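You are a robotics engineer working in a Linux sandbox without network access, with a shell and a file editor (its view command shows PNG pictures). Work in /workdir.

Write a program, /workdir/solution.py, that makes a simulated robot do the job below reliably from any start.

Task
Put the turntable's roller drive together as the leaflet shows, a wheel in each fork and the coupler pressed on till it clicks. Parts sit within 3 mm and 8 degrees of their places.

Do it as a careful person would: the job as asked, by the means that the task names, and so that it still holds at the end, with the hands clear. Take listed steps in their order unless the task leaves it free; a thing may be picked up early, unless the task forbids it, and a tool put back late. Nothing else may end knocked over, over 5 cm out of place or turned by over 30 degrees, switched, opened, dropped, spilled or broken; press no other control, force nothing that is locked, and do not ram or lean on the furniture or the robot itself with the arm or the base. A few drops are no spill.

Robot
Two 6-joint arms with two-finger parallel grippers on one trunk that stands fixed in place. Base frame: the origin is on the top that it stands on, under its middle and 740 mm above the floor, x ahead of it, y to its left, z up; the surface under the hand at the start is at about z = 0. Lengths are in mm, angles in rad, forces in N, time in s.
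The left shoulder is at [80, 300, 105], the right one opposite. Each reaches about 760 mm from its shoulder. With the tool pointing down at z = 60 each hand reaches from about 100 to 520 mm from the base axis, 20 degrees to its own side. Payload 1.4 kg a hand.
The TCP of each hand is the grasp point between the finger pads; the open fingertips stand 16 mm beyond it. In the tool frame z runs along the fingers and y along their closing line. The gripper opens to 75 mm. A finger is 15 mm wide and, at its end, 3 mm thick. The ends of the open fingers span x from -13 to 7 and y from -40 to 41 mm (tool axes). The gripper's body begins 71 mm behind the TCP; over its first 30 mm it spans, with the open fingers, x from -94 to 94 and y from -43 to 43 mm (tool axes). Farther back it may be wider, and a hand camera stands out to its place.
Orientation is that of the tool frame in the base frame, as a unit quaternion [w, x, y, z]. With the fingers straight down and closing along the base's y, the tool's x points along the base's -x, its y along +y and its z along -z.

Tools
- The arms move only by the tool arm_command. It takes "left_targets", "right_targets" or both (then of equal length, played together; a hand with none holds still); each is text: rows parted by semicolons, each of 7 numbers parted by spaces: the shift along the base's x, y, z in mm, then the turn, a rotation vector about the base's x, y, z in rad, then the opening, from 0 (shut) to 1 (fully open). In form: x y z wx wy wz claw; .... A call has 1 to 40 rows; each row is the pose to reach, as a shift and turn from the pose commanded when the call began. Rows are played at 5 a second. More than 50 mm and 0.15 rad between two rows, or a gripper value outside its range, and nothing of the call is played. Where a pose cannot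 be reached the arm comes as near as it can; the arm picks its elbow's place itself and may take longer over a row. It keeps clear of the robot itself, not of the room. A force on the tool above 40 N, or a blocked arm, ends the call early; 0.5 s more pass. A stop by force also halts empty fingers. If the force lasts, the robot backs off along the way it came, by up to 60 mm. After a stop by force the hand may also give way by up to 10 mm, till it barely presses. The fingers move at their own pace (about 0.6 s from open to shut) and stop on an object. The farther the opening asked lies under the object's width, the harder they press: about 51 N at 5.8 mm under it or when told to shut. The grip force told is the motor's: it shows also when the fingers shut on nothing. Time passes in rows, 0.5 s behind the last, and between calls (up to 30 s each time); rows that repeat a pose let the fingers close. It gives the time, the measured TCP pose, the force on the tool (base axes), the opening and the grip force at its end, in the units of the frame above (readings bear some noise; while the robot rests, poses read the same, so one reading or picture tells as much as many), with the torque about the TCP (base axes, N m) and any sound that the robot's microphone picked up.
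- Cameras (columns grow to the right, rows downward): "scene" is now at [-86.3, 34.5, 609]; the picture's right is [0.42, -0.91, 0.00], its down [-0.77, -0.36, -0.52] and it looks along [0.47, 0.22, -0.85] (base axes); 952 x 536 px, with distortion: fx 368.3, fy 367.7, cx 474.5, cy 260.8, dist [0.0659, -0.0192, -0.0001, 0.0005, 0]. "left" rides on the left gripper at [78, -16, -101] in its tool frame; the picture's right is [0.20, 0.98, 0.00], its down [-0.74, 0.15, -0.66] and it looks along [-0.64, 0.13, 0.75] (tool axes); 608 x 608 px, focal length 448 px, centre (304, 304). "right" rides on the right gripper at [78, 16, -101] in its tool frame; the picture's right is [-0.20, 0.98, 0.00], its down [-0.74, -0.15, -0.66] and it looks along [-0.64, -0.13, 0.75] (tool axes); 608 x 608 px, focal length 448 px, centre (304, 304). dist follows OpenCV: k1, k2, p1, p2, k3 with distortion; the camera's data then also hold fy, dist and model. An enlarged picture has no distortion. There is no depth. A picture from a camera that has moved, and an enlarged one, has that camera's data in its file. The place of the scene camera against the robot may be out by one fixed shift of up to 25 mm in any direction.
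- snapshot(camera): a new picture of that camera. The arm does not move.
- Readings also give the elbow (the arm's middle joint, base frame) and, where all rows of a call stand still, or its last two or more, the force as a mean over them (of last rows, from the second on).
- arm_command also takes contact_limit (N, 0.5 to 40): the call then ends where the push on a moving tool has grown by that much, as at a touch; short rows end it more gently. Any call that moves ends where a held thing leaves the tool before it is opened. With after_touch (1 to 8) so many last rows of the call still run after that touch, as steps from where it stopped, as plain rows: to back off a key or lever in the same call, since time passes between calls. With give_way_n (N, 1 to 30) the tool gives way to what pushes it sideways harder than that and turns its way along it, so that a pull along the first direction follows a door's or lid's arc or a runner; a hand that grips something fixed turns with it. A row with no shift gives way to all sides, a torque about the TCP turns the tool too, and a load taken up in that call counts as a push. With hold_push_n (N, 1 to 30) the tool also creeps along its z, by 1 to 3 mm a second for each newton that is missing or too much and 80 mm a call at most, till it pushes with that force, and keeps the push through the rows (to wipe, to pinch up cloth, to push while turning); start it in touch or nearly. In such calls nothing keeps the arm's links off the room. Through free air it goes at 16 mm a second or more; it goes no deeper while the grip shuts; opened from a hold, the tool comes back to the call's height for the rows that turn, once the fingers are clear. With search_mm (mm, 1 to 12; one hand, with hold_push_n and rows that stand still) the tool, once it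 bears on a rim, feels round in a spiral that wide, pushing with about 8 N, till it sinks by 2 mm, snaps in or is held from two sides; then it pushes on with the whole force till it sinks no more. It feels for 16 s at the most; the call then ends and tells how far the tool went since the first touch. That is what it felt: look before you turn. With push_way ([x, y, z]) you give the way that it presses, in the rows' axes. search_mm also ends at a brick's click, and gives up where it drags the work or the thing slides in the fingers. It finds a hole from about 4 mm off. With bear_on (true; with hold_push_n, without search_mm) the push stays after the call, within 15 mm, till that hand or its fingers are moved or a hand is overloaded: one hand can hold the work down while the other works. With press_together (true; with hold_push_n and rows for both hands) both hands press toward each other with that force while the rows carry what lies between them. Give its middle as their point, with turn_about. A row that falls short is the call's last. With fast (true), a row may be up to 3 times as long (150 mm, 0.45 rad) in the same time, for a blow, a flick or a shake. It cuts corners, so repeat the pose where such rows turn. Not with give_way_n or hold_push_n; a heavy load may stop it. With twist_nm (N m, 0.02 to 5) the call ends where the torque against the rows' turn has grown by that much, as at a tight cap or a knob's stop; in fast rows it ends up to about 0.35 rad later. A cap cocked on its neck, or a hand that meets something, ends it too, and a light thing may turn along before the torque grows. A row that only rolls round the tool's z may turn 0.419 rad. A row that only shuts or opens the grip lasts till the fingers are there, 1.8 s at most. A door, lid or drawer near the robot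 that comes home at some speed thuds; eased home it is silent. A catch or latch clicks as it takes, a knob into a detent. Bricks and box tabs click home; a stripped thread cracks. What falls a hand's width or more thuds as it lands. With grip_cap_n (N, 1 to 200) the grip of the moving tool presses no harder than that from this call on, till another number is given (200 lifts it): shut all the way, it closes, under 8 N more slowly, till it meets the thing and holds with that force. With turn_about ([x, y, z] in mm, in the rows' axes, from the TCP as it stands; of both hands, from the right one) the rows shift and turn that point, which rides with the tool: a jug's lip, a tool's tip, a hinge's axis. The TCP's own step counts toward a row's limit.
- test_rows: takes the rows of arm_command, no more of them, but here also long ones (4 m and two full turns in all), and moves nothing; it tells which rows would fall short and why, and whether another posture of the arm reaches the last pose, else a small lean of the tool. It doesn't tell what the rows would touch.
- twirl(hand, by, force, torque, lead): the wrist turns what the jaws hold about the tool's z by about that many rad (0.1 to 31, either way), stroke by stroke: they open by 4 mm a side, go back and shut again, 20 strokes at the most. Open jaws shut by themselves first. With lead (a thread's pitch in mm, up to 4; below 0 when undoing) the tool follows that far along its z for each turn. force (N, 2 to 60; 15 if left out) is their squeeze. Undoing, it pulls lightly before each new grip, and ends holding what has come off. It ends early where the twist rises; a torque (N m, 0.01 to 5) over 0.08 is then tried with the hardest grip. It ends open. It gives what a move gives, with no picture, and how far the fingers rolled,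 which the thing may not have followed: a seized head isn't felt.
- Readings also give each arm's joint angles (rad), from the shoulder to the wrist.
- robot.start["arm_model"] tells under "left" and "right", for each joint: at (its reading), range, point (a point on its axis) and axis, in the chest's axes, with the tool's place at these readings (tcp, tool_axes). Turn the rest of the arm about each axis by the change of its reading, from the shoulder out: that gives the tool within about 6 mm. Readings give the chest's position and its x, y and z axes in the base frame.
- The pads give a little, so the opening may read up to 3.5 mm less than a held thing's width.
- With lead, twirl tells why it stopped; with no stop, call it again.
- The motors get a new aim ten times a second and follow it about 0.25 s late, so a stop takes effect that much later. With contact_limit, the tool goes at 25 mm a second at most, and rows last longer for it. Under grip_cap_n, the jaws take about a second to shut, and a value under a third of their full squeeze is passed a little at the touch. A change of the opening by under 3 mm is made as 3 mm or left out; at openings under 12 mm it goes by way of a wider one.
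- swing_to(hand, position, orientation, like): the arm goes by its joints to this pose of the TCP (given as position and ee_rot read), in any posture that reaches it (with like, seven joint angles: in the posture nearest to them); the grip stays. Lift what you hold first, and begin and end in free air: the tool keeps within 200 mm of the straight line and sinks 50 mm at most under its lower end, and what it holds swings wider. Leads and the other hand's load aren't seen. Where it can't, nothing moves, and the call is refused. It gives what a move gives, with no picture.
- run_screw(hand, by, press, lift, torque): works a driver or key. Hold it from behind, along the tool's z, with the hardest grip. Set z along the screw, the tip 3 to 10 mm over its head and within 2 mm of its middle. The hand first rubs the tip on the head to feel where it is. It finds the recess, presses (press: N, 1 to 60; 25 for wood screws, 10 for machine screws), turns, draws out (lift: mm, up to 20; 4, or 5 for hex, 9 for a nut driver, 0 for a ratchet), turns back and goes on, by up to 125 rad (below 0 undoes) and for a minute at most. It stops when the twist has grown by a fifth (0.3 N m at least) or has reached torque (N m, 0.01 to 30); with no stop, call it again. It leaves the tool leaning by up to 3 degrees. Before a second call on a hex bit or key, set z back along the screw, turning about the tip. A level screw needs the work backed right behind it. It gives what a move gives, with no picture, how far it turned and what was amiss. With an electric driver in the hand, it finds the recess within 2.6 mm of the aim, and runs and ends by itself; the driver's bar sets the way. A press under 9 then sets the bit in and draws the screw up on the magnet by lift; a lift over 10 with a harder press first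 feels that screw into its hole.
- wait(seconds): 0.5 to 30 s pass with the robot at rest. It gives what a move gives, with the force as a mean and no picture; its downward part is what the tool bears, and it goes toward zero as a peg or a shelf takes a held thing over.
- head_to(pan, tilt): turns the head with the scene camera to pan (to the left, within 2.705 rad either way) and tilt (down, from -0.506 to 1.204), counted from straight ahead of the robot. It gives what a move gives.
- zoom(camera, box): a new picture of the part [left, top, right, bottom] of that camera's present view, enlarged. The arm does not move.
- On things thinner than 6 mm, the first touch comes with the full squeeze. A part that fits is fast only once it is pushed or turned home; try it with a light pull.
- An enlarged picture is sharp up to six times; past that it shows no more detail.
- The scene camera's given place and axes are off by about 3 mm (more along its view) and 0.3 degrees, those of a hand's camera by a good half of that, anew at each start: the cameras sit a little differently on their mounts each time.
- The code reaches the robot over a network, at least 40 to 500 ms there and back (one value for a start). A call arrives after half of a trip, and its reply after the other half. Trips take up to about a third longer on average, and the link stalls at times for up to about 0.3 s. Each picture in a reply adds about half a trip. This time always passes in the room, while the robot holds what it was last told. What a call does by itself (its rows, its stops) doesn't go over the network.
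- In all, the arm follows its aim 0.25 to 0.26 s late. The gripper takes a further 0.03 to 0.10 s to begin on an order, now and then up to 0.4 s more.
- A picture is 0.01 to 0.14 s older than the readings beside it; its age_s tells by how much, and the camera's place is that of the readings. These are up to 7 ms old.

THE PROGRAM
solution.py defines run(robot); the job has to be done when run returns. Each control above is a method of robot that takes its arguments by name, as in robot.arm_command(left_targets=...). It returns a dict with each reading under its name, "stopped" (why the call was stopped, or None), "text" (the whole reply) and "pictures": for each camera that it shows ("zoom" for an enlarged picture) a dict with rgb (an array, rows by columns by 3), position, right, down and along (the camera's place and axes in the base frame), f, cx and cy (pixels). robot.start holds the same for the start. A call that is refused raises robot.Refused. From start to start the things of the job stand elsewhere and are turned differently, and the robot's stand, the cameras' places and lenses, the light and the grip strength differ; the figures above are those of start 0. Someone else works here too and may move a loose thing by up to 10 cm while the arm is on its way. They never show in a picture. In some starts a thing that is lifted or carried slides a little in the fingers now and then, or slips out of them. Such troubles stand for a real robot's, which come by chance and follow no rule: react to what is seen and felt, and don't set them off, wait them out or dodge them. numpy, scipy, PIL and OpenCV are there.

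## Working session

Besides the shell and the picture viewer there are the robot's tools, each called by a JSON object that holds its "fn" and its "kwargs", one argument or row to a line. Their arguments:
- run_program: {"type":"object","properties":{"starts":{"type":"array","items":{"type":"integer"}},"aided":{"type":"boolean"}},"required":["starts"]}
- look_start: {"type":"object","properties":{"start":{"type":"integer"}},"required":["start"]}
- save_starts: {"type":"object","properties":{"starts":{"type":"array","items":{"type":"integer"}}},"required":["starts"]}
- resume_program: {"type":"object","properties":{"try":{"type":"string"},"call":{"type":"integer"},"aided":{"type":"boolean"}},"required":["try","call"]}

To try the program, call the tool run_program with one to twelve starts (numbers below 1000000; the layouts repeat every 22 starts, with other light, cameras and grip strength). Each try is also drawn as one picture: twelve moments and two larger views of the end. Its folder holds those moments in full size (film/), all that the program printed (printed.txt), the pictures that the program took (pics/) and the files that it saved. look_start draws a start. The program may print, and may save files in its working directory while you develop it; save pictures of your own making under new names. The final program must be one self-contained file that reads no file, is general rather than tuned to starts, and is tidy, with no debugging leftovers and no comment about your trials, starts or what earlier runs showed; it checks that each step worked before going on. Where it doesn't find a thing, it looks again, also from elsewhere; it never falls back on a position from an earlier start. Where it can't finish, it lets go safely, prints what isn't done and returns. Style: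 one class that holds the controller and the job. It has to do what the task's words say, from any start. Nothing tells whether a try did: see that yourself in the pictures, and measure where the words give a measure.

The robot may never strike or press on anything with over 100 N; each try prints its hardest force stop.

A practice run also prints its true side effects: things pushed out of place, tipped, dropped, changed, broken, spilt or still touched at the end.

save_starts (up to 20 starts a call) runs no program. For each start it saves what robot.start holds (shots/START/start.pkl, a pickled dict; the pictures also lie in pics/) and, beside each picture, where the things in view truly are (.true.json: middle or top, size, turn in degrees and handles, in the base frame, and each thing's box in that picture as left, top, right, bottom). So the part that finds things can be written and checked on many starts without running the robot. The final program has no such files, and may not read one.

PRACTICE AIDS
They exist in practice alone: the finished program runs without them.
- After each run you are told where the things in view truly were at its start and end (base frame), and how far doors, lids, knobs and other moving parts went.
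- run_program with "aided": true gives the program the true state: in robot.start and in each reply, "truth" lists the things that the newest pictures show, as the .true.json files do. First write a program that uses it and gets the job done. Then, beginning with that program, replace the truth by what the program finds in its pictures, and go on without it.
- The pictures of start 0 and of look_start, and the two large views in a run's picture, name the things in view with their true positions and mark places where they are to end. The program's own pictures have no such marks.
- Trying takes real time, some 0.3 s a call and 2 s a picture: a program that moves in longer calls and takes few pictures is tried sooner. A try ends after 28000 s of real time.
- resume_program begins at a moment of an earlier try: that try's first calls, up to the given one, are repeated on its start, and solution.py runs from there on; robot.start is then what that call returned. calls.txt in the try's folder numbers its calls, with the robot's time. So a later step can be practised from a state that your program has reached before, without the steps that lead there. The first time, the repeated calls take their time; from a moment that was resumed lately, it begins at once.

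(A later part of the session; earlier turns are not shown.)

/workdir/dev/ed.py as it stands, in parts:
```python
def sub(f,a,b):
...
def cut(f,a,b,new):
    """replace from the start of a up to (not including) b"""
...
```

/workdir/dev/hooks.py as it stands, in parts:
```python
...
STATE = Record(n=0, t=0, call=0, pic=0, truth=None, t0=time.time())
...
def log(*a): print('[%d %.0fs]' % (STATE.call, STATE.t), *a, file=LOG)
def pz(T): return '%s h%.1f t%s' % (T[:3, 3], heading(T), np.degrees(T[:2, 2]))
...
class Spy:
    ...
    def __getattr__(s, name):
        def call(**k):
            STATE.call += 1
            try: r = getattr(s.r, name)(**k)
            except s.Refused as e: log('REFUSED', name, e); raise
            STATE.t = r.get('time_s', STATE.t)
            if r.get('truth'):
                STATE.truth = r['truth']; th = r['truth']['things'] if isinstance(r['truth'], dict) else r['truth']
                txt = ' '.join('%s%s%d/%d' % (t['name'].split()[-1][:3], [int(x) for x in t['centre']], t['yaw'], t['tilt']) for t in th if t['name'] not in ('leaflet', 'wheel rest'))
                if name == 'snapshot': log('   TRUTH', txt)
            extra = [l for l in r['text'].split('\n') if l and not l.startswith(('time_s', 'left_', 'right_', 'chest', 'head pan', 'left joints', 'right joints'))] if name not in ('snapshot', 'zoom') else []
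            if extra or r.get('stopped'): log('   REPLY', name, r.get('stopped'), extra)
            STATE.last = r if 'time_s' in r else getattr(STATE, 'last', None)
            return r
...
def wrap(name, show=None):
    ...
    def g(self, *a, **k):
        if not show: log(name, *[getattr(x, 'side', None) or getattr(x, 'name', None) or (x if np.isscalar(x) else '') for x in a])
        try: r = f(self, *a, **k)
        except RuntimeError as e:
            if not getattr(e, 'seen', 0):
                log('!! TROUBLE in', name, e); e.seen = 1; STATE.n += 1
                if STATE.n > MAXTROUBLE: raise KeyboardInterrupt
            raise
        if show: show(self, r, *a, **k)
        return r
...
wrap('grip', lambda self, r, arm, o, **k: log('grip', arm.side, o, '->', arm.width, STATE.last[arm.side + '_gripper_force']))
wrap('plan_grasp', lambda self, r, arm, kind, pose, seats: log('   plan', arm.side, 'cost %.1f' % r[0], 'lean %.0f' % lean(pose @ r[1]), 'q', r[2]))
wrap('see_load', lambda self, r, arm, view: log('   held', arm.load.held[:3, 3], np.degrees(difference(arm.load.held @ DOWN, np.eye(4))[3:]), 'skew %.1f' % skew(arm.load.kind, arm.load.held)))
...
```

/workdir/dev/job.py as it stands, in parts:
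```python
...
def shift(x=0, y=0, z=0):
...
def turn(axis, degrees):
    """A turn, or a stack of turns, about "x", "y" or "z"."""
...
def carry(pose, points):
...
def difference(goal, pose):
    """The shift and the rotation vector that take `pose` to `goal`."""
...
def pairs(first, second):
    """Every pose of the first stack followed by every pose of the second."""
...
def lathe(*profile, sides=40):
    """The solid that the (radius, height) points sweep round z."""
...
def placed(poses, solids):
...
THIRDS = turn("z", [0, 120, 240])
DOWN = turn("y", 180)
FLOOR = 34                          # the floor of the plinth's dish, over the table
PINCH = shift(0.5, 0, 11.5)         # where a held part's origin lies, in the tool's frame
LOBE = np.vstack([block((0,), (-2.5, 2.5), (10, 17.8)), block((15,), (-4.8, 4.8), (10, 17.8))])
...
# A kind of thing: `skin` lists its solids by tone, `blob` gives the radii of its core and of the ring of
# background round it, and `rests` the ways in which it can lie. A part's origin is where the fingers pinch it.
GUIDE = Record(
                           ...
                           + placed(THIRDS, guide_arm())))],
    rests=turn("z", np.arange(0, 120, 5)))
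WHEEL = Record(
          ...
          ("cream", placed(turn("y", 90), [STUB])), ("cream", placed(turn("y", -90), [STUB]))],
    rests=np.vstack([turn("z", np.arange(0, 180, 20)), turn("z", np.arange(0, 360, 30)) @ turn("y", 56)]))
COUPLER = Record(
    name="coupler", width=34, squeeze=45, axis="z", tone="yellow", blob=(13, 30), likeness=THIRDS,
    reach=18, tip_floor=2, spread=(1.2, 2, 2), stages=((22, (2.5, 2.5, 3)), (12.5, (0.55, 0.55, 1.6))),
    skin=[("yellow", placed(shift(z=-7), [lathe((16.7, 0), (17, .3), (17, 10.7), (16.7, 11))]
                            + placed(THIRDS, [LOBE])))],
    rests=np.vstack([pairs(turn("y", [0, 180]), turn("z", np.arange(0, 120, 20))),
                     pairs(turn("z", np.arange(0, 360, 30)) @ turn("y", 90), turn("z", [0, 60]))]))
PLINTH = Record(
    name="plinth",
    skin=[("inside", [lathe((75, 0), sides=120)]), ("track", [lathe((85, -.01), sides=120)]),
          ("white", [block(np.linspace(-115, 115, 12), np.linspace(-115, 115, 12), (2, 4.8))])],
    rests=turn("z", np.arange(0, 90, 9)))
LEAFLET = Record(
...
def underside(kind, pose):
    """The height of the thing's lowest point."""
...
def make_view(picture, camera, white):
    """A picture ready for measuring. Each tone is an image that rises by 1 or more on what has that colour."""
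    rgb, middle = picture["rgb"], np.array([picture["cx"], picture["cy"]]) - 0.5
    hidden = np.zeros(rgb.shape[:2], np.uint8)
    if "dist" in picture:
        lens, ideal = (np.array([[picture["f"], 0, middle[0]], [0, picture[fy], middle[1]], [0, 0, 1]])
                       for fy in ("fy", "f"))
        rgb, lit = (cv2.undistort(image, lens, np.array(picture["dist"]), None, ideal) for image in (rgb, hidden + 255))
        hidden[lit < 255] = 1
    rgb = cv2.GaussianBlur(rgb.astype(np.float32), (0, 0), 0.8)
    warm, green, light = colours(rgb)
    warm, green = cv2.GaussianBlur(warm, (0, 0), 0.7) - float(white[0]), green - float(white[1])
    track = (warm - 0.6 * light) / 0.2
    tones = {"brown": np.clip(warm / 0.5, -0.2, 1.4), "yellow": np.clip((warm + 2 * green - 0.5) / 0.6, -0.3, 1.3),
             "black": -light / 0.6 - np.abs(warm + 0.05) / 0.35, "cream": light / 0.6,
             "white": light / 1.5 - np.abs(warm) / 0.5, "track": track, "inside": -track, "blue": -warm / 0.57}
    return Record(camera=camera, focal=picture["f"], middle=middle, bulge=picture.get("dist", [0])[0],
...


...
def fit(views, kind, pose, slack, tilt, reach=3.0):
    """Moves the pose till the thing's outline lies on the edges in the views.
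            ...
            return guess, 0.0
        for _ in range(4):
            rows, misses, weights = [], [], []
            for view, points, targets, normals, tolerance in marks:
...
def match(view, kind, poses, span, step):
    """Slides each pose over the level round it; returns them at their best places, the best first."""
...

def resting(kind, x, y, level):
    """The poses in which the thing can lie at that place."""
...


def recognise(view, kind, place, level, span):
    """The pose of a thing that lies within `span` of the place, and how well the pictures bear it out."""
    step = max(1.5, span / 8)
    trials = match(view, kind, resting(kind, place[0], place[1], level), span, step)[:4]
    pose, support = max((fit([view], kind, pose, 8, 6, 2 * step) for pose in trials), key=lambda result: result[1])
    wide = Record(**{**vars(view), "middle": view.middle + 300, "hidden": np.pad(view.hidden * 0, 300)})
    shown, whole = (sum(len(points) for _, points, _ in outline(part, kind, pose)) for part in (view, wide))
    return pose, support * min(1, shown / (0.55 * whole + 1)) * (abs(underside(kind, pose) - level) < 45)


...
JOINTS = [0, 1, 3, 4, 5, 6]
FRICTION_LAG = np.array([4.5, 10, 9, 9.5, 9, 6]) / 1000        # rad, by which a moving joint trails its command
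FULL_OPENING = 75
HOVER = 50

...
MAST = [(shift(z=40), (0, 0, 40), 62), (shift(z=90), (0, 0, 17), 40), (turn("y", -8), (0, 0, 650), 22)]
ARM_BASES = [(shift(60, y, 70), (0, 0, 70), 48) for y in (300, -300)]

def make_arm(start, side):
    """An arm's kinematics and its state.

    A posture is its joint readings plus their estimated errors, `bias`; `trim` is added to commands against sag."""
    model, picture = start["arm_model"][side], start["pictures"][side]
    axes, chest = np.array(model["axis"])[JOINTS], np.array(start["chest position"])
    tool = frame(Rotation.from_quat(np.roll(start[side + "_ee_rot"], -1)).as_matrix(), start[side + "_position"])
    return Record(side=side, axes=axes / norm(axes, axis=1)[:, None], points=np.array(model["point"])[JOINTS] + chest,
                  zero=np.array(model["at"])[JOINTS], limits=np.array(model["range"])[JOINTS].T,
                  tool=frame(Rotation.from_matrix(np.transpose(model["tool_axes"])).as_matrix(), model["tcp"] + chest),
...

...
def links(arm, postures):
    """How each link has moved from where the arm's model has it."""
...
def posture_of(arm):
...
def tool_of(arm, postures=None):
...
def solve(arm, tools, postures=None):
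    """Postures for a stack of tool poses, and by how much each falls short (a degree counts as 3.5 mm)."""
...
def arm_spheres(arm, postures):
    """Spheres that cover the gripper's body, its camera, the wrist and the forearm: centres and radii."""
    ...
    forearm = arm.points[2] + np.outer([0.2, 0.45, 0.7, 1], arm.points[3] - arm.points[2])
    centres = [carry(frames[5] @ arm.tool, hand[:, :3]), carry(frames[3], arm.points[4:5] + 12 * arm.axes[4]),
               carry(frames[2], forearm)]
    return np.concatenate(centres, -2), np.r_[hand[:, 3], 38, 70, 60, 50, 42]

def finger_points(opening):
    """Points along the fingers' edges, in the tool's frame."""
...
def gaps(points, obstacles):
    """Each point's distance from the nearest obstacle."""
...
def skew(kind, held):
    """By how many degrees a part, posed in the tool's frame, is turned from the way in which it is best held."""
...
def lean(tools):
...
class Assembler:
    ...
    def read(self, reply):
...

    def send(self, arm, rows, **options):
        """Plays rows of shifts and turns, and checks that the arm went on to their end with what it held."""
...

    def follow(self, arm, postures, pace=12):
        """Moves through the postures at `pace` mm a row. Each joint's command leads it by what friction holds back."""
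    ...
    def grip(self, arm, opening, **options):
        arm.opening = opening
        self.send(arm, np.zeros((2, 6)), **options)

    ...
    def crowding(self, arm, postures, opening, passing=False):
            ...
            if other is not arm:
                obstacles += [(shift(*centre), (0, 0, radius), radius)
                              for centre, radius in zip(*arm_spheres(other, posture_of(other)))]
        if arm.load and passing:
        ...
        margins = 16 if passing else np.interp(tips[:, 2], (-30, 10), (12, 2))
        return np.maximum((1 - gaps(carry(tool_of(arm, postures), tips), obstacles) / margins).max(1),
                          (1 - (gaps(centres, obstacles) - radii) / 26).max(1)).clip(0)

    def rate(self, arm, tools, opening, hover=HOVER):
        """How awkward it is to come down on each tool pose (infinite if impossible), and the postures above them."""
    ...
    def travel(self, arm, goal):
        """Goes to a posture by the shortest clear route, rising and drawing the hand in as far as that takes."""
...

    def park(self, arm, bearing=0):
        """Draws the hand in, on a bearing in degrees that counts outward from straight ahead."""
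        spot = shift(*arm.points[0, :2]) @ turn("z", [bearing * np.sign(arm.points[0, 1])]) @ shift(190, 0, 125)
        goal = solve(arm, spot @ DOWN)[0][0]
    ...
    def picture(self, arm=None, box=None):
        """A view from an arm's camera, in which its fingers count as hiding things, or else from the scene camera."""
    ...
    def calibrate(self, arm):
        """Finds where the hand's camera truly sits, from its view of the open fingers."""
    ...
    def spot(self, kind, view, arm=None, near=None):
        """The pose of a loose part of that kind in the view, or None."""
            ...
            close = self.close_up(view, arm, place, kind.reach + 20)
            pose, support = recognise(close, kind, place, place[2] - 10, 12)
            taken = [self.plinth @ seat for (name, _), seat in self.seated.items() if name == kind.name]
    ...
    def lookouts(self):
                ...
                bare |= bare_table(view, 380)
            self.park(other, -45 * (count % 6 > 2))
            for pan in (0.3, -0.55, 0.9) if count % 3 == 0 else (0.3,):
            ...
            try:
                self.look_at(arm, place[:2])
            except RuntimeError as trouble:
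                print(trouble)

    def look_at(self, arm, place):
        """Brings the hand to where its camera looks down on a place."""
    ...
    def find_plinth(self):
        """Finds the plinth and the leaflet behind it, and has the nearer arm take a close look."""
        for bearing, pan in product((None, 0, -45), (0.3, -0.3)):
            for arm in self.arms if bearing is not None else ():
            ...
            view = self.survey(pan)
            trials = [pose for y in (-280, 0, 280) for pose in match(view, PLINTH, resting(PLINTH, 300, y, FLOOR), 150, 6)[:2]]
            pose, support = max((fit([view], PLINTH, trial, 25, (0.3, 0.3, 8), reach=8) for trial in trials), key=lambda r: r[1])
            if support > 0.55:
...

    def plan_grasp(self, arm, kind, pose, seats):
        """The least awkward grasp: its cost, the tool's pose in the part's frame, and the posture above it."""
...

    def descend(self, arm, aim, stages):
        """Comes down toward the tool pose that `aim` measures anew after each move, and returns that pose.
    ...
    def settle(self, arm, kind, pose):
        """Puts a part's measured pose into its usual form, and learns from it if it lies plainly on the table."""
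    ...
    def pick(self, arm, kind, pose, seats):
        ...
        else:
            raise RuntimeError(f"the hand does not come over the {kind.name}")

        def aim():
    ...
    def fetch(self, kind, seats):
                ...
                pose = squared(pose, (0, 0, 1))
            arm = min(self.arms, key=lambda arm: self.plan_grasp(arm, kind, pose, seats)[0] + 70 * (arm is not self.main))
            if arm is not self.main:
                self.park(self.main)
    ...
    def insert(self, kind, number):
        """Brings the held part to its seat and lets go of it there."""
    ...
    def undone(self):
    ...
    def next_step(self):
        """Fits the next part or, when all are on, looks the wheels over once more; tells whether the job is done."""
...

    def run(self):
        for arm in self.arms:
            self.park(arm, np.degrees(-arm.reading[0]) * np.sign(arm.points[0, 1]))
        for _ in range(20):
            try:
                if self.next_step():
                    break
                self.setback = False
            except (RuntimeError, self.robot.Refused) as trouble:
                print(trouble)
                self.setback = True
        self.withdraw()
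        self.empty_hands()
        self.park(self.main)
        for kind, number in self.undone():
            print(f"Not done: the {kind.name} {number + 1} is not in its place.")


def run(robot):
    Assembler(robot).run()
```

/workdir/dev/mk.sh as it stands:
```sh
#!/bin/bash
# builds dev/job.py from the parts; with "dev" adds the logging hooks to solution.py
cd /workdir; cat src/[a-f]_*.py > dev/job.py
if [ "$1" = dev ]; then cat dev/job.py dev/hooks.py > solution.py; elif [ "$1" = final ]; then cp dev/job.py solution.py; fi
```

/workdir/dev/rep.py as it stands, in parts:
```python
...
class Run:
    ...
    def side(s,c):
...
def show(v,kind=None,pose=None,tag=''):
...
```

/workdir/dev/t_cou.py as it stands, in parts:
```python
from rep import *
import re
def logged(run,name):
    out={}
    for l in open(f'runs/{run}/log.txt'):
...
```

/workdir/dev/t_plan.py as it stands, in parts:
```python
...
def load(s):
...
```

```bash
cd /workdir && . dev/env && python - <<'E'
from rep import *
S=pickle.load(open('shots/1/start.pkl','rb'))
a=make_arm(S,'left')
q,_=solve(a,(shift(300,300,100)@DOWN)[None]); q=q[0]; print(q)
F=links(a,q)
for i in range(6): print(i, carry(F[i],a.points[i][None])[0], F[i][:3,:3]@a.axes[i])
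c,r=arm_spheres(a,q[None]); print(np.c_[c[0],r])
E
ls runs/018_start1/film | head -20; ls runs/018_start2/film | head -20
```

```text
[ 0.    0.05  1.87  1.22  1.57 -0.  ]
0 [ 59.9 300.   64.2] [ 0.  0. -1.]
1 [ 79.94 299.97 105.1 ] [-0.  1. -0.]
2 [ 93.37 299.98 368.75] [-0.  1.  0.]
3 [343.98 299.99 340.28] [-0.  1.  0.]
4 [383.52 300.04 266.37] [ 1. -0. -0.]
5 [344.   299.99 231.07] [ 0. -0.  1.]
[[372.   276.   186.    26.  ]
 [372.   324.   186.    26.  ]
 [344.   276.   186.    26.  ]
 [344.   324.   186.    26.  ]
 [316.   276.   186.    26.  ]
 [316.   324.   186.    26.  ]
 [344.   300.   225.    33.  ]
 [344.   300.   265.    33.  ]
 [270.   300.   208.    14.  ]
 [222.73 284.12 200.71  19.  ]
 [395.52 300.04 266.37  38.  ]
 [143.49 299.98 363.06  70.  ]
 [206.14 299.99 355.94  60.  ]
 [268.8  299.99 348.82  50.  ]
 [343.98 299.99 340.28  42.  ]]
00_0s.png
01_32s.png
02_63s.png
03_105s.png
04_162s.png
05_220s.png
06_312s.png
07_434s.png
08_571s.png
09_674s.png
10_789s.png
11_890s.png
00_0s.png
01_20s.png
02_34s.png
03_59s.png
04_104s.png
05_153s.png
06_186s.png
07_237s.png
08_298s.png
09_374s.png
10_444s.png
11_545s.png
```

```bash
cd /workdir && . dev/env && python - <<'E'
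import cv2,numpy as np
a=cv2.imread('runs/018_start1/film/06_312s.png'); b=cv2.imread('runs/018_start2/film/04_104s.png'); print(a.shape)
cv2.imwrite('dev/a.png',np.hstack([a,b]))
E
```

```text
(400, 640, 3)
```

View /workdir/dev/a.png

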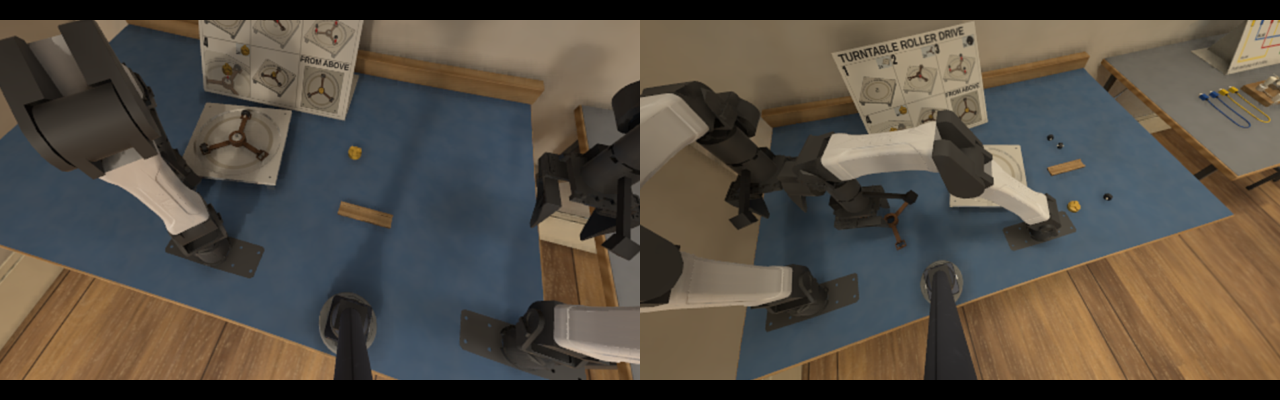

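```bash
cd /workdir && . dev/env && python - <<'E'
from ed import *
sub('a','''    skin=[("yellow", placed(shift(z=-7), [lathe((16.7, 0), (17, .3), (17, 10.7), (16.7, 11))]
                            + placed(THIRDS, [LOBE])))],''','''    skin=[("gold", placed(shift(z=-7), [lathe((16.7, 0), (17, .3), (17, 10.7), (16.7, 11))]
                          + placed(THIRDS, [LOBE])))],''')
sub('b','''    track = (warm - 0.6 * light) / 0.2
    tones = {"brown": np.clip(warm / 0.5, -0.2, 1.4), "yellow": np.clip((warm + 2 * green - 0.5) / 0.6, -0.3, 1.3),
''','''    track, gold = (warm - 0.6 * light) / 0.2, (warm + 2 * green) / 0.6
    tones = {"brown": np.clip(warm / 0.5, -0.2, 1.4), "gold": gold.clip(-1.2, 2.4), "yellow": (1.5 * gold - 1.75).clip(0, 1.3),
''')
sub('b','''    trials = match(view, kind, resting(kind, place[0], place[1], level), span, step)[:4]
''','''    trials = match(view, kind, resting(kind, place[0], place[1], level), span, step)[:4]
    ray = view.camera[:3, 3] - trials[0][:3, 3]
    depths = shift(*np.outer(ray / norm(ray), (-14, -7, 0, 7, 14)))
    trials = [match(view, kind, depths @ trial, 2 * step, step / 2)[0] for trial in trials]
''')
sub('c','''ARM_BASES = [(shift(60, y, 70), (0, 0, 70), 48) for y in (300, -300)]''',
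'''ARM_BASES = [(shift(60, y), half, radius) for y in (300, -300) for half, radius in (((0, 0, 140), 55), ((36, 100, 22), 12))]''')
sub('c','''    return Record(side=side, axes=axes / norm(axes, axis=1)[:, None], points=np.array(model["point"])[JOINTS] + chest,
                  zero=np.array(model["at"])[JOINTS], limits=np.array(model["range"])[JOINTS].T,''','''    limits = np.array(model["range"])[JOINTS].T
    limits[0, 2] = STRAIGHTEST_ELBOW
    return Record(side=side, axes=axes / norm(axes, axis=1)[:, None], points=np.array(model["point"])[JOINTS] + chest,
                  zero=np.array(model["at"])[JOINTS], limits=limits, shunned=np.zeros((0, 6)),''')
sub('c','''FULL_OPENING = 75
''','''STRAIGHTEST_ELBOW = 0.3
FULL_OPENING = 75
''')
sub('c','''`trim` is added to commands against sag."""''','''`trim` is added to commands against sag.
    `shunned` lists postures that the robot would not take."""''')
sub('c','''arm.points[4:5] + 12 * arm.axes[4]),''','''arm.points[4:5] + 20 * arm.axes[4]),''')
sub('c','''np.r_[hand[:, 3], 38, 70''','''np.r_[hand[:, 3], 42, 70''')
cut('d','    def send(','    def follow(','''    def rows_for(self, arm, steps):
        text = "; ".join(" ".join(f"{value:.5f}" for value in (*step, arm.opening / FULL_OPENING)) for step in steps)
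        return {arm.side + "_targets": text}

    def steps_to(self, arm, commands):
        """Rows count from the last command. When that is not known, a swing on the spot sets it anew."""
        if arm.command is None:
            here, arm.command = tool_of(arm, arm.reading), arm.reading
            with suppress(self.robot.Refused):
                self.read(self.robot.swing_to(
                    hand=arm.side, position=here[:3, 3].tolist(), like=np.insert(arm.reading, 2, 0).tolist(),
                    orientation=np.roll(Rotation.from_matrix(here[:3, :3]).as_quat(), 1).tolist()))
        return difference(tool_of(arm, commands), tool_of(arm, arm.command))

    def send(self, arm, steps, end, **options):
        """Plays rows up to the command `end`, and checks that the arm got there with what it held."""
        reply = self.robot.arm_command(**self.rows_for(arm, steps), **options)
        self.read(reply)
        trouble = reply["stopped"] or ("out of reach" if "out of reach" in reply["text"] else None)
        arm.command = None if trouble else end
        if trouble:
            self.read(self.robot.wait(seconds=1))
        if arm.load and arm.width < arm.load.kind.width - 8:
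            name, arm.load, arm.command = arm.load.kind.name, None, None
            raise RuntimeError(f"the {name} slipped out of the fingers")
        if trouble:
            arm.shunned = np.vstack([arm.shunned, posture_of(arm)])
            raise RuntimeError(f"the {arm.side} arm was stopped: {trouble}")

    def drive(self, arm, postures):
        """Commands these postures, one a row."""
        for first in range(0, len(postures), 40):
            commands = postures[first:first + 40] - arm.bias + arm.trim
            self.send(arm, self.steps_to(arm, commands), commands[-1])

    def allows(self, arm, postures):
        """Asks the robot whether it would go down through these postures; if not, the planner shuns them."""
        steps = self.steps_to(arm, np.linspace(posture_of(arm), postures[0], 6)[1:] - arm.bias)
        steps = np.vstack([steps, self.steps_to(arm, postures[1:] - arm.bias)])
        if "no clear posture" not in self.robot.test_rows(**self.rows_for(arm, steps))["text"]:
            return True
        arm.shunned = np.vstack([arm.shunned, postures[-1]])
        return False

''')
sub('d','''        self.send(arm, np.zeros((2, 6)), **options)''','''        self.send(arm, np.zeros((2, 6)), arm.command, **options)''')
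sub('a','''import re
''','''import re
from contextlib import suppress
''')
sub('d','''                obstacles += [(shift(*centre), (0, 0, radius), radius)
''','''                obstacles += [(shift(*centre), (0, 0, radius + 12), radius + 12)
''')
sub('d','''        return np.maximum((1 - gaps(carry(tool_of(arm, postures), tips), obstacles) / margins).max(1),
                          (1 - (gaps(centres, obstacles) - radii) / 26).max(1)).clip(0)''','''        shunned = np.abs(postures[:, None] - arm.shunned)[..., :5].max(2).min(1, initial=1) < 0.12
        return np.max([(1 - gaps(carry(tool_of(arm, postures), tips), obstacles) / margins).max(1),
                       (1 - (gaps(centres, obstacles) - radii) / 26).max(1), 0.7 * shunned], 0)''')
sub('d','''    def park(self, arm, bearing=0):''','''    def park(self, arm, bearing=15):''')
sub('d','''@ shift(190, 0, 125)''','''@ shift(170, 0, 125)''')
sub('e','''self.park(other, -45 * (count % 6 > 2))''','''self.park(other, -45 if count % 6 > 2 else 15)''')
sub('e','''product((None, 0, -45), (0.3, -0.3))''','''product((None, 15, -45), (0.3, -0.3))''')
sub('e','''            try:
                self.look_at(arm, place[:2])
            except RuntimeError as trouble:
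                print(trouble)
''','''            with suppress(RuntimeError):
                self.look_at(arm, place[:2])
''')
cut('f','    def plan_grasp(','    def descend(','''    def grasps(self, arm, kind, pose, seats):
        """Ways to grasp a part: their costs, the tool's poses in the part's frame, and the postures above them."""
        holds = pairs(turn(kind.axis, np.arange(0, 360, 10)), turn("y", np.arange(-180, 180, 7.5))) @ DOWN @ inv(PINCH)
        pose = shift(z=max(0, -underside(kind, pose))) @ pose
        tools = pose @ holds
        lift = (underside(kind, pose) + kind.tip_floor - carry(tools, finger_points(kind.width + 12))[..., 2].min(1)).clip(0)
        keep = (lean(tools) < 48) & (np.abs(tools[:, 2, 1]) < 0.37) & (lift < 5)
        tools = shift(z=lift[keep]) @ tools[keep]
        holds = inv(pose) @ tools
        costs, postures = self.rate(arm, tools, kind.width + 12)
        costs += 3 * lift[keep] + skew(kind, inv(holds)) ** 2 / 20 + 40 * np.abs(tools[:, 2, 1])
        costs += 2 * np.abs(postures[:, 5] - posture_of(arm)[5])
        if arm is self.main:
            onward = self.rate(arm, pairs(seats, holds), kind.width)[0].reshape(len(seats), -1).min(0)
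            costs += np.minimum(onward, 50)
        return costs, holds, postures

    def plan_grasp(self, arm, kind, pose, seats, stay=0):
        """The best grasp that the robot allows, and the posture above it. `stay` is the cost of going elsewhere."""
        costs, holds, postures = self.grasps(arm, kind, pose, seats)
        costs += stay * (np.abs(postures - posture_of(arm)).max(1) > 0.2)
        lows = solve(arm, shift(z=-3) @ pose @ holds, postures)[0]
        while np.isfinite(costs).any():
            best = np.argmin(costs)
            if not stay or self.allows(arm, np.array([postures[best], lows[best]])):
                return holds[best], postures[best]
            costs[np.abs(lows - lows[best])[:, :5].max(1) < 0.12] = np.inf
        raise RuntimeError(f"the {arm.side} hand has no way to grasp the {kind.name}")

''')
cut('f','''        for _ in range(4):
            cost, hold''','''        else:
            raise RuntimeError(f"the hand does not come over''','''        posture = self.plan_grasp(arm, kind, pose, seats)[1]
        for stay in (8, 20, 60, 500):
            self.travel(arm, posture)
            if not arm.calibrated:
                self.calibrate(arm)
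                self.grip(arm, kind.width + 14)
            view = self.picture(arm)
            pose = self.spot(kind, view, arm, near=pose[:3, 3])
            if pose is None:
                raise RuntimeError(f"the {kind.name} is no longer where it was seen")
            pose = self.settle(arm, kind, pose)
            hold, posture = self.plan_grasp(arm, kind, pose, seats, stay)
            if np.abs(posture - posture_of(arm)).max() <= 0.2:
                break
''')
sub('f','''            arm = min(self.arms, key=lambda arm: self.plan_grasp(arm, kind, pose, seats)[0] + 70 * (arm is not self.main))
''','''            self.park(next(arm for arm in self.arms if arm is not self.main))
            arm = min(self.arms, key=lambda arm: self.grasps(arm, kind, pose, seats)[0].min() + 70 * (arm is not self.main))
''')
cut('f','    def run(self):','\n\ndef run(robot)','''    def run(self):
        troubles = (RuntimeError, self.robot.Refused)
        for arm in self.arms:
            with suppress(*troubles):
                self.park(arm, np.degrees(-arm.reading[0]) * np.sign(arm.points[0, 1]))
        for _ in range(20):
            try:
                if self.next_step():
                    break
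                self.setback = False
                for arm in self.arms:
                    arm.shunned = arm.shunned[:0]
            except troubles as trouble:
                print(f"Trying again, as {trouble}.")
                self.setback = True
        for step in (self.withdraw, self.empty_hands, lambda: self.park(self.main)):
            with suppress(*troubles):
                step()
        for kind, number in self.undone():
            print(f"Not done: the {kind.name} {number + 1} is not in its place.")
''')
sub('h','''wrap('plan_grasp', lambda self, r, arm, kind, pose, seats: log('   plan', arm.side, 'cost %.1f' % r[0], 'lean %.0f' % lean(pose @ r[1]), 'q', r[2]))''',
'''wrap('plan_grasp', lambda self, r, arm, kind, pose, *a: log('   plan', arm.side, 'lean %.0f' % lean(pose @ r[0]), 'q', r[1]))
wrap('grasps', lambda self, r, arm, *a: log('   grasps', arm.side, 'cost %.1f' % r[0].min()))''')
sub('h','''if name not in ('snapshot', 'zoom') else []''','''if name not in ('snapshot', 'zoom') and 'every row is in reach' not in r['text'] else []''')
sub('h','''            if not getattr(e, 'seen', 0):
                log('!! TROUBLE in', name, e); e.seen = 1; STATE.n += 1''','''            if not getattr(e, 'seen', 0):
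                log('!! TROUBLE in', name, e); e.seen = 1; STATE.n += name != 'look_at\'''')
E
dev/mk.sh dev && python - <<'E'
from t_cou import *
R=Run('018_start0')
import time
for c in (198,201,219,222,240,243,261):
    s,p=logged('018_start0','coupler')[c]; v=R.view(c); t=time.time()
    pose,sup=recognise(v,COUPLER,np.r_[p[:2,3],10],0,12); print(c,s,'%.2f'%sup,pz(pose),time.time()-t)
E
```

```text
198 0.34 0.80 [-20.35 118.39  11.13] h70.4 t[1.16 1.33] 0.12173843383789062
201 0.42 0.42 [-22.22 119.99   3.76] h142.6 t[-2.16 -8.32] 0.12006402015686035
219 0.48 0.71 [-19.93 119.26   7.38] h167.5 t[-1.48  0.19] 0.12201189994812012
222 0.42 0.36 [-21.42 118.97   6.39] h137.4 t[-14.23   5.34] 0.11916947364807129
240 0.42 0.72 [-20.57 118.1    7.48] h166.8 t[-1.96 -0.03] 0.12062549591064453
243 0.49 0.38 [-21.82 119.45   5.42] h104.3 t[-14.02   5.43] 0.12990355491638184
261 0.44 0.73 [-19.94 118.34   7.65] h130.6 t[-2.5   0.31] 0.12472152709960938
```

```bash
cd /workdir && . dev/env && python - <<'E'
from t_cou import *
R=Run('018_start0'); ims=[]
for c in (198,201,219,222,240,261):
    s,p=logged('018_start0','coupler')[c]; v=R.view(c)
    pose,sup=recognise(v,COUPLER,np.r_[p[:2,3],10],0,12); ims.append(show(v,COUPLER,pose,'%d %.2f'%(c,sup))[100:500,100:500])
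cv2.imwrite('dev/a.png',np.vstack([np.hstack(ims[:3]),np.hstack(ims[3:])]))
E
```

```text
(no output)
```

View /workdir/dev/a.png

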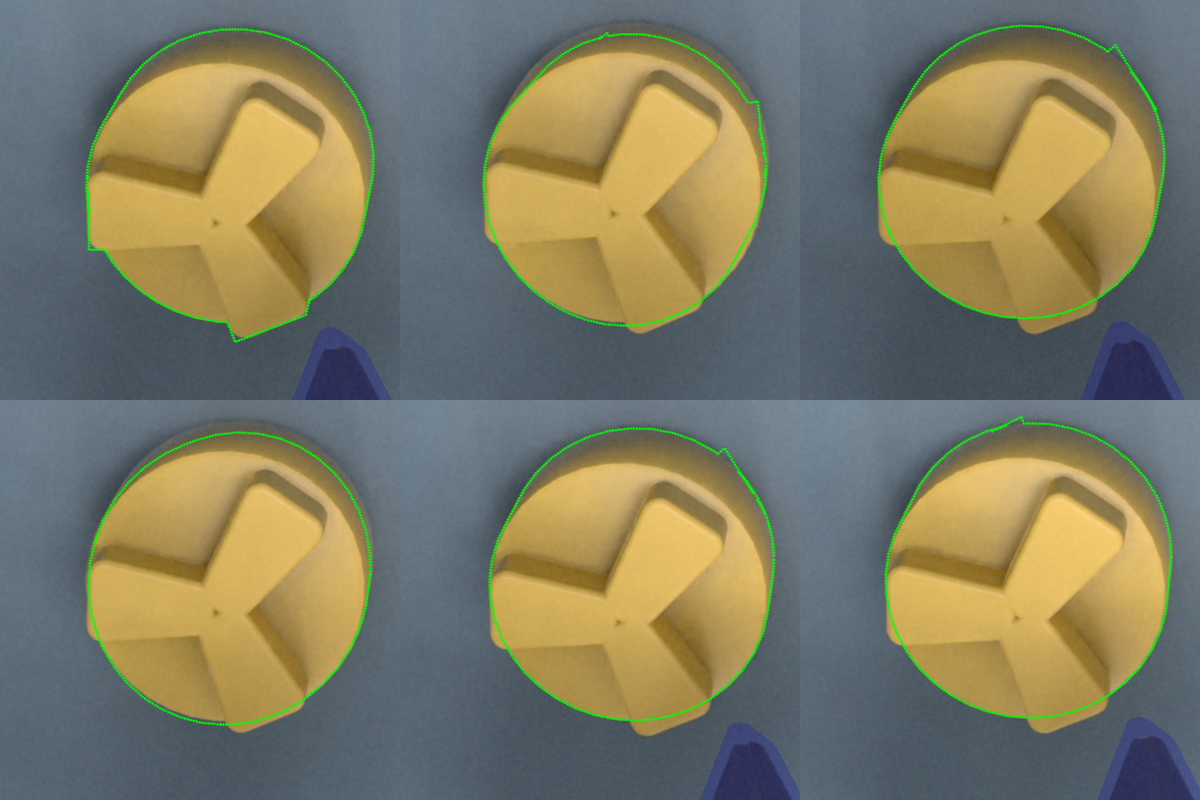

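```bash
cd /workdir && . dev/env && python - <<'E'
from ed import *
sub('a','''and `rests` the ways in which it can lie. A part's''','''and `rests` the ways in which it can lie, the usual one first. A part's''')
sub('a','''    rests=turn("z", np.arange(0, 120, 5)))''','''    rests=[turn("z", np.arange(0, 120, 5))])''')
sub('a','''    rests=np.vstack([turn("z", np.arange(0, 180, 20)), turn("z", np.arange(0, 360, 30)) @ turn("y", 56)]))''','''    rests=[turn("z", np.arange(0, 180, 20)), turn("z", np.arange(0, 360, 30)) @ turn("y", 56)])''')
sub('a','''    rests=np.vstack([pairs(turn("y", [0, 180]), turn("z", np.arange(0, 120, 20))),
                     pairs(turn("z", np.arange(0, 360, 30)) @ turn("y", 90), turn("z", [0, 60]))]))''','''    rests=[turn("z", np.arange(0, 120, 15)), turn("z", np.arange(0, 120, 15)) @ DOWN,
           pairs(turn("z", np.arange(0, 360, 30)) @ turn("y", 90), turn("z", [0, 60]))])''')
sub('a','''(2, 4.8))])],
    rests=turn("z", np.arange(0, 90, 9)))''','''(2, 4.8))])])''')
cut('b','def resting(','    wide = Record','''def recognise(view, kind, place, level):
    """The pose of a part that lies near the place, and how well the picture bears it out."""
    ray = (view.camera[:3, 3] - place) / norm(view.camera[:3, 3] - place)
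    depths, results = shift(*np.outer(ray, (-14, -7, 0, 7, 14))), []
    for rests in kind.rests:
        for trial in match(view, kind, shift(place[0], place[1], level - underside(kind, rests)) @ rests, 12, 1.5)[:4]:
            pose, support = fit([view], kind, match(view, kind, depths @ trial, 3, 0.75)[0], 8, 6)
            results.append((support + 0.06 * (rests is kind.rests[0]), support, pose))
    _, support, pose = max(results, key=lambda result: result[0])
''')
sub('e','''recognise(close, kind, place, place[2] - 10, 12)''','''recognise(close, kind, place, place[2] - 10)''')
sub('e','''            trials = [pose for y in (-280, 0, 280) for pose in match(view, PLINTH, resting(PLINTH, 300, y, FLOOR), 150, 6)[:2]]''',
'''            trials = [pose for y in (-280, 0, 280) for pose in
                      match(view, PLINTH, shift(300, y, FLOOR) @ turn("z", np.arange(0, 90, 9)), 150, 6)[:2]]''')
E
dev/mk.sh dev && python - <<'E'
from t_cou import *
R=Run('018_start0')
import time
for c in (194,198,201,206,214,219,222,227,240,243,261):
    s,p=logged('018_start0','coupler')[c]; v=R.view(c); t=time.time()
    pose,sup=recognise(v,COUPLER,np.r_[p[:2,3],10],0); print(c,R.side(c),s,'%.2f'%sup,pz(pose),pose[2,2].round(1),time.time()-t)
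E
```

```text
194 scene 0.88 0.92 [-13.31 125.93   0.11] h57.8 t[-5.12 -9.59] 1.0 0.25086498260498047
198 left 0.34 0.80 [-20.35 118.39  11.13] h70.6 t[1.23 1.45] 1.0 0.28418445587158203
201 left 0.42 0.42 [-20.81 119.14   9.1 ] h34.9 t[14.76 -5.79] 1.0 0.28133511543273926
206 scene 0.5 0.53 [ -9.92 122.17   0.9 ] h15.6 t[ 1.77 -2.18] 1.0 0.2650611400604248
214 scene 0.88 0.93 [-13.31 125.97   0.01] h75.9 t[-4.3  -9.13] 1.0 0.2470855712890625
219 left 0.48 0.80 [-19.73 119.23  10.73] h70.5 t[1.11 1.14] 1.0 0.28269195556640625
222 left 0.42 0.74 [-20.05 118.53  10.67] h69.3 t[0.66 0.63] 1.0 0.2970736026763916
227 scene 0.52 0.51 [-10.13 121.49   2.77] h31.0 t[-0.71 -4.21] 1.0 0.2744903564453125
240 left 0.42 0.80 [-20.4  118.1   10.74] h69.7 t[1.09 0.85] 1.0 0.29053688049316406
243 left 0.49 0.42 [-22.14 120.11   6.42] h73.2 t[0.41 4.85] 1.0 0.2920551300048828
261 left 0.44 0.77 [-19.73 118.32  10.97] h69.5 t[1.06 0.5 ] 1.0 0.2875022888183594
```

```bash
cd /workdir && . dev/env && python - <<'E'
from ed import *
cut('b','''    depths, results = shift''','    wide = Record','''    guesses = ((guess, 0.06 * (rests is kind.rests[0])) for rests in kind.rests
               for trial in match(view, kind, shift(*place[:2], level - underside(kind, rests)) @ rests, 12, 1.5)[:3]
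               for guess in match(view, kind, shift(*np.outer(ray, (-15, -10, -5, 0, 5, 10, 15))) @ trial, 3, 0.75)[:4])
    best = -1
    for guess, bonus in guesses:
        result = fit([view], kind, guess, 8, 6)
        if result[1] + bonus > best:
            (pose, support), best = result, result[1] + bonus
        if best > 0.86:
            break
''')
E
dev/mk.sh dev && python - <<'E'
from t_cou import *
R=Run('018_start0')
import time
for c in (194,198,201,206,214,219,222,227,240,243,261):
    s,p=logged('018_start0','coupler')[c]; v=R.view(c); t=time.time()
    pose,sup=recognise(v,COUPLER,np.r_[p[:2,3],10],0); print(c,R.side(c),s,'%.2f'%sup,pz(pose),pose[2,2].round(1),time.time()-t)
E
```

```text
194 scene 0.88 0.89 [-13.26 126.06  -0.44] h41.9 t[-4.47 -9.52] 1.0 0.035340309143066406
198 left 0.34 0.80 [-20.35 118.39  11.13] h70.6 t[1.23 1.45] 1.0 0.03880810737609863
201 left 0.42 0.75 [-20.04 118.86  10.7 ] h69.5 t[0.55 0.69] 1.0 0.6064932346343994
206 scene 0.5 0.54 [-10.16 121.69   2.22] h32.0 t[ 0.52 -5.27] 1.0 0.5178718566894531
214 scene 0.88 0.91 [-13.29 126.01  -0.2 ] h76.0 t[-4.07 -9.05] 1.0 0.03440451622009277
219 left 0.48 0.80 [-19.73 119.23  10.73] h70.5 t[1.1  1.14] 1.0 0.039452314376831055
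222 left 0.42 0.74 [-20.04 118.52  10.67] h69.3 t[0.64 0.56] 1.0 0.6166763305664062
227 scene 0.52 0.53 [-10.23 121.4    3.18] h33.0 t[ 0.03 -5.34] 1.0 0.5320627689361572
240 left 0.42 0.80 [-20.41 118.1   10.73] h69.7 t[1.09 0.82] 1.0 0.6067349910736084
243 left 0.49 0.74 [-20.07 118.8   10.47] h68.8 t[0.61 0.41] 1.0 0.5961413383483887
261 left 0.44 0.77 [-19.73 118.32  10.97] h69.5 t[1.06 0.5 ] 1.0 0.6190531253814697
```

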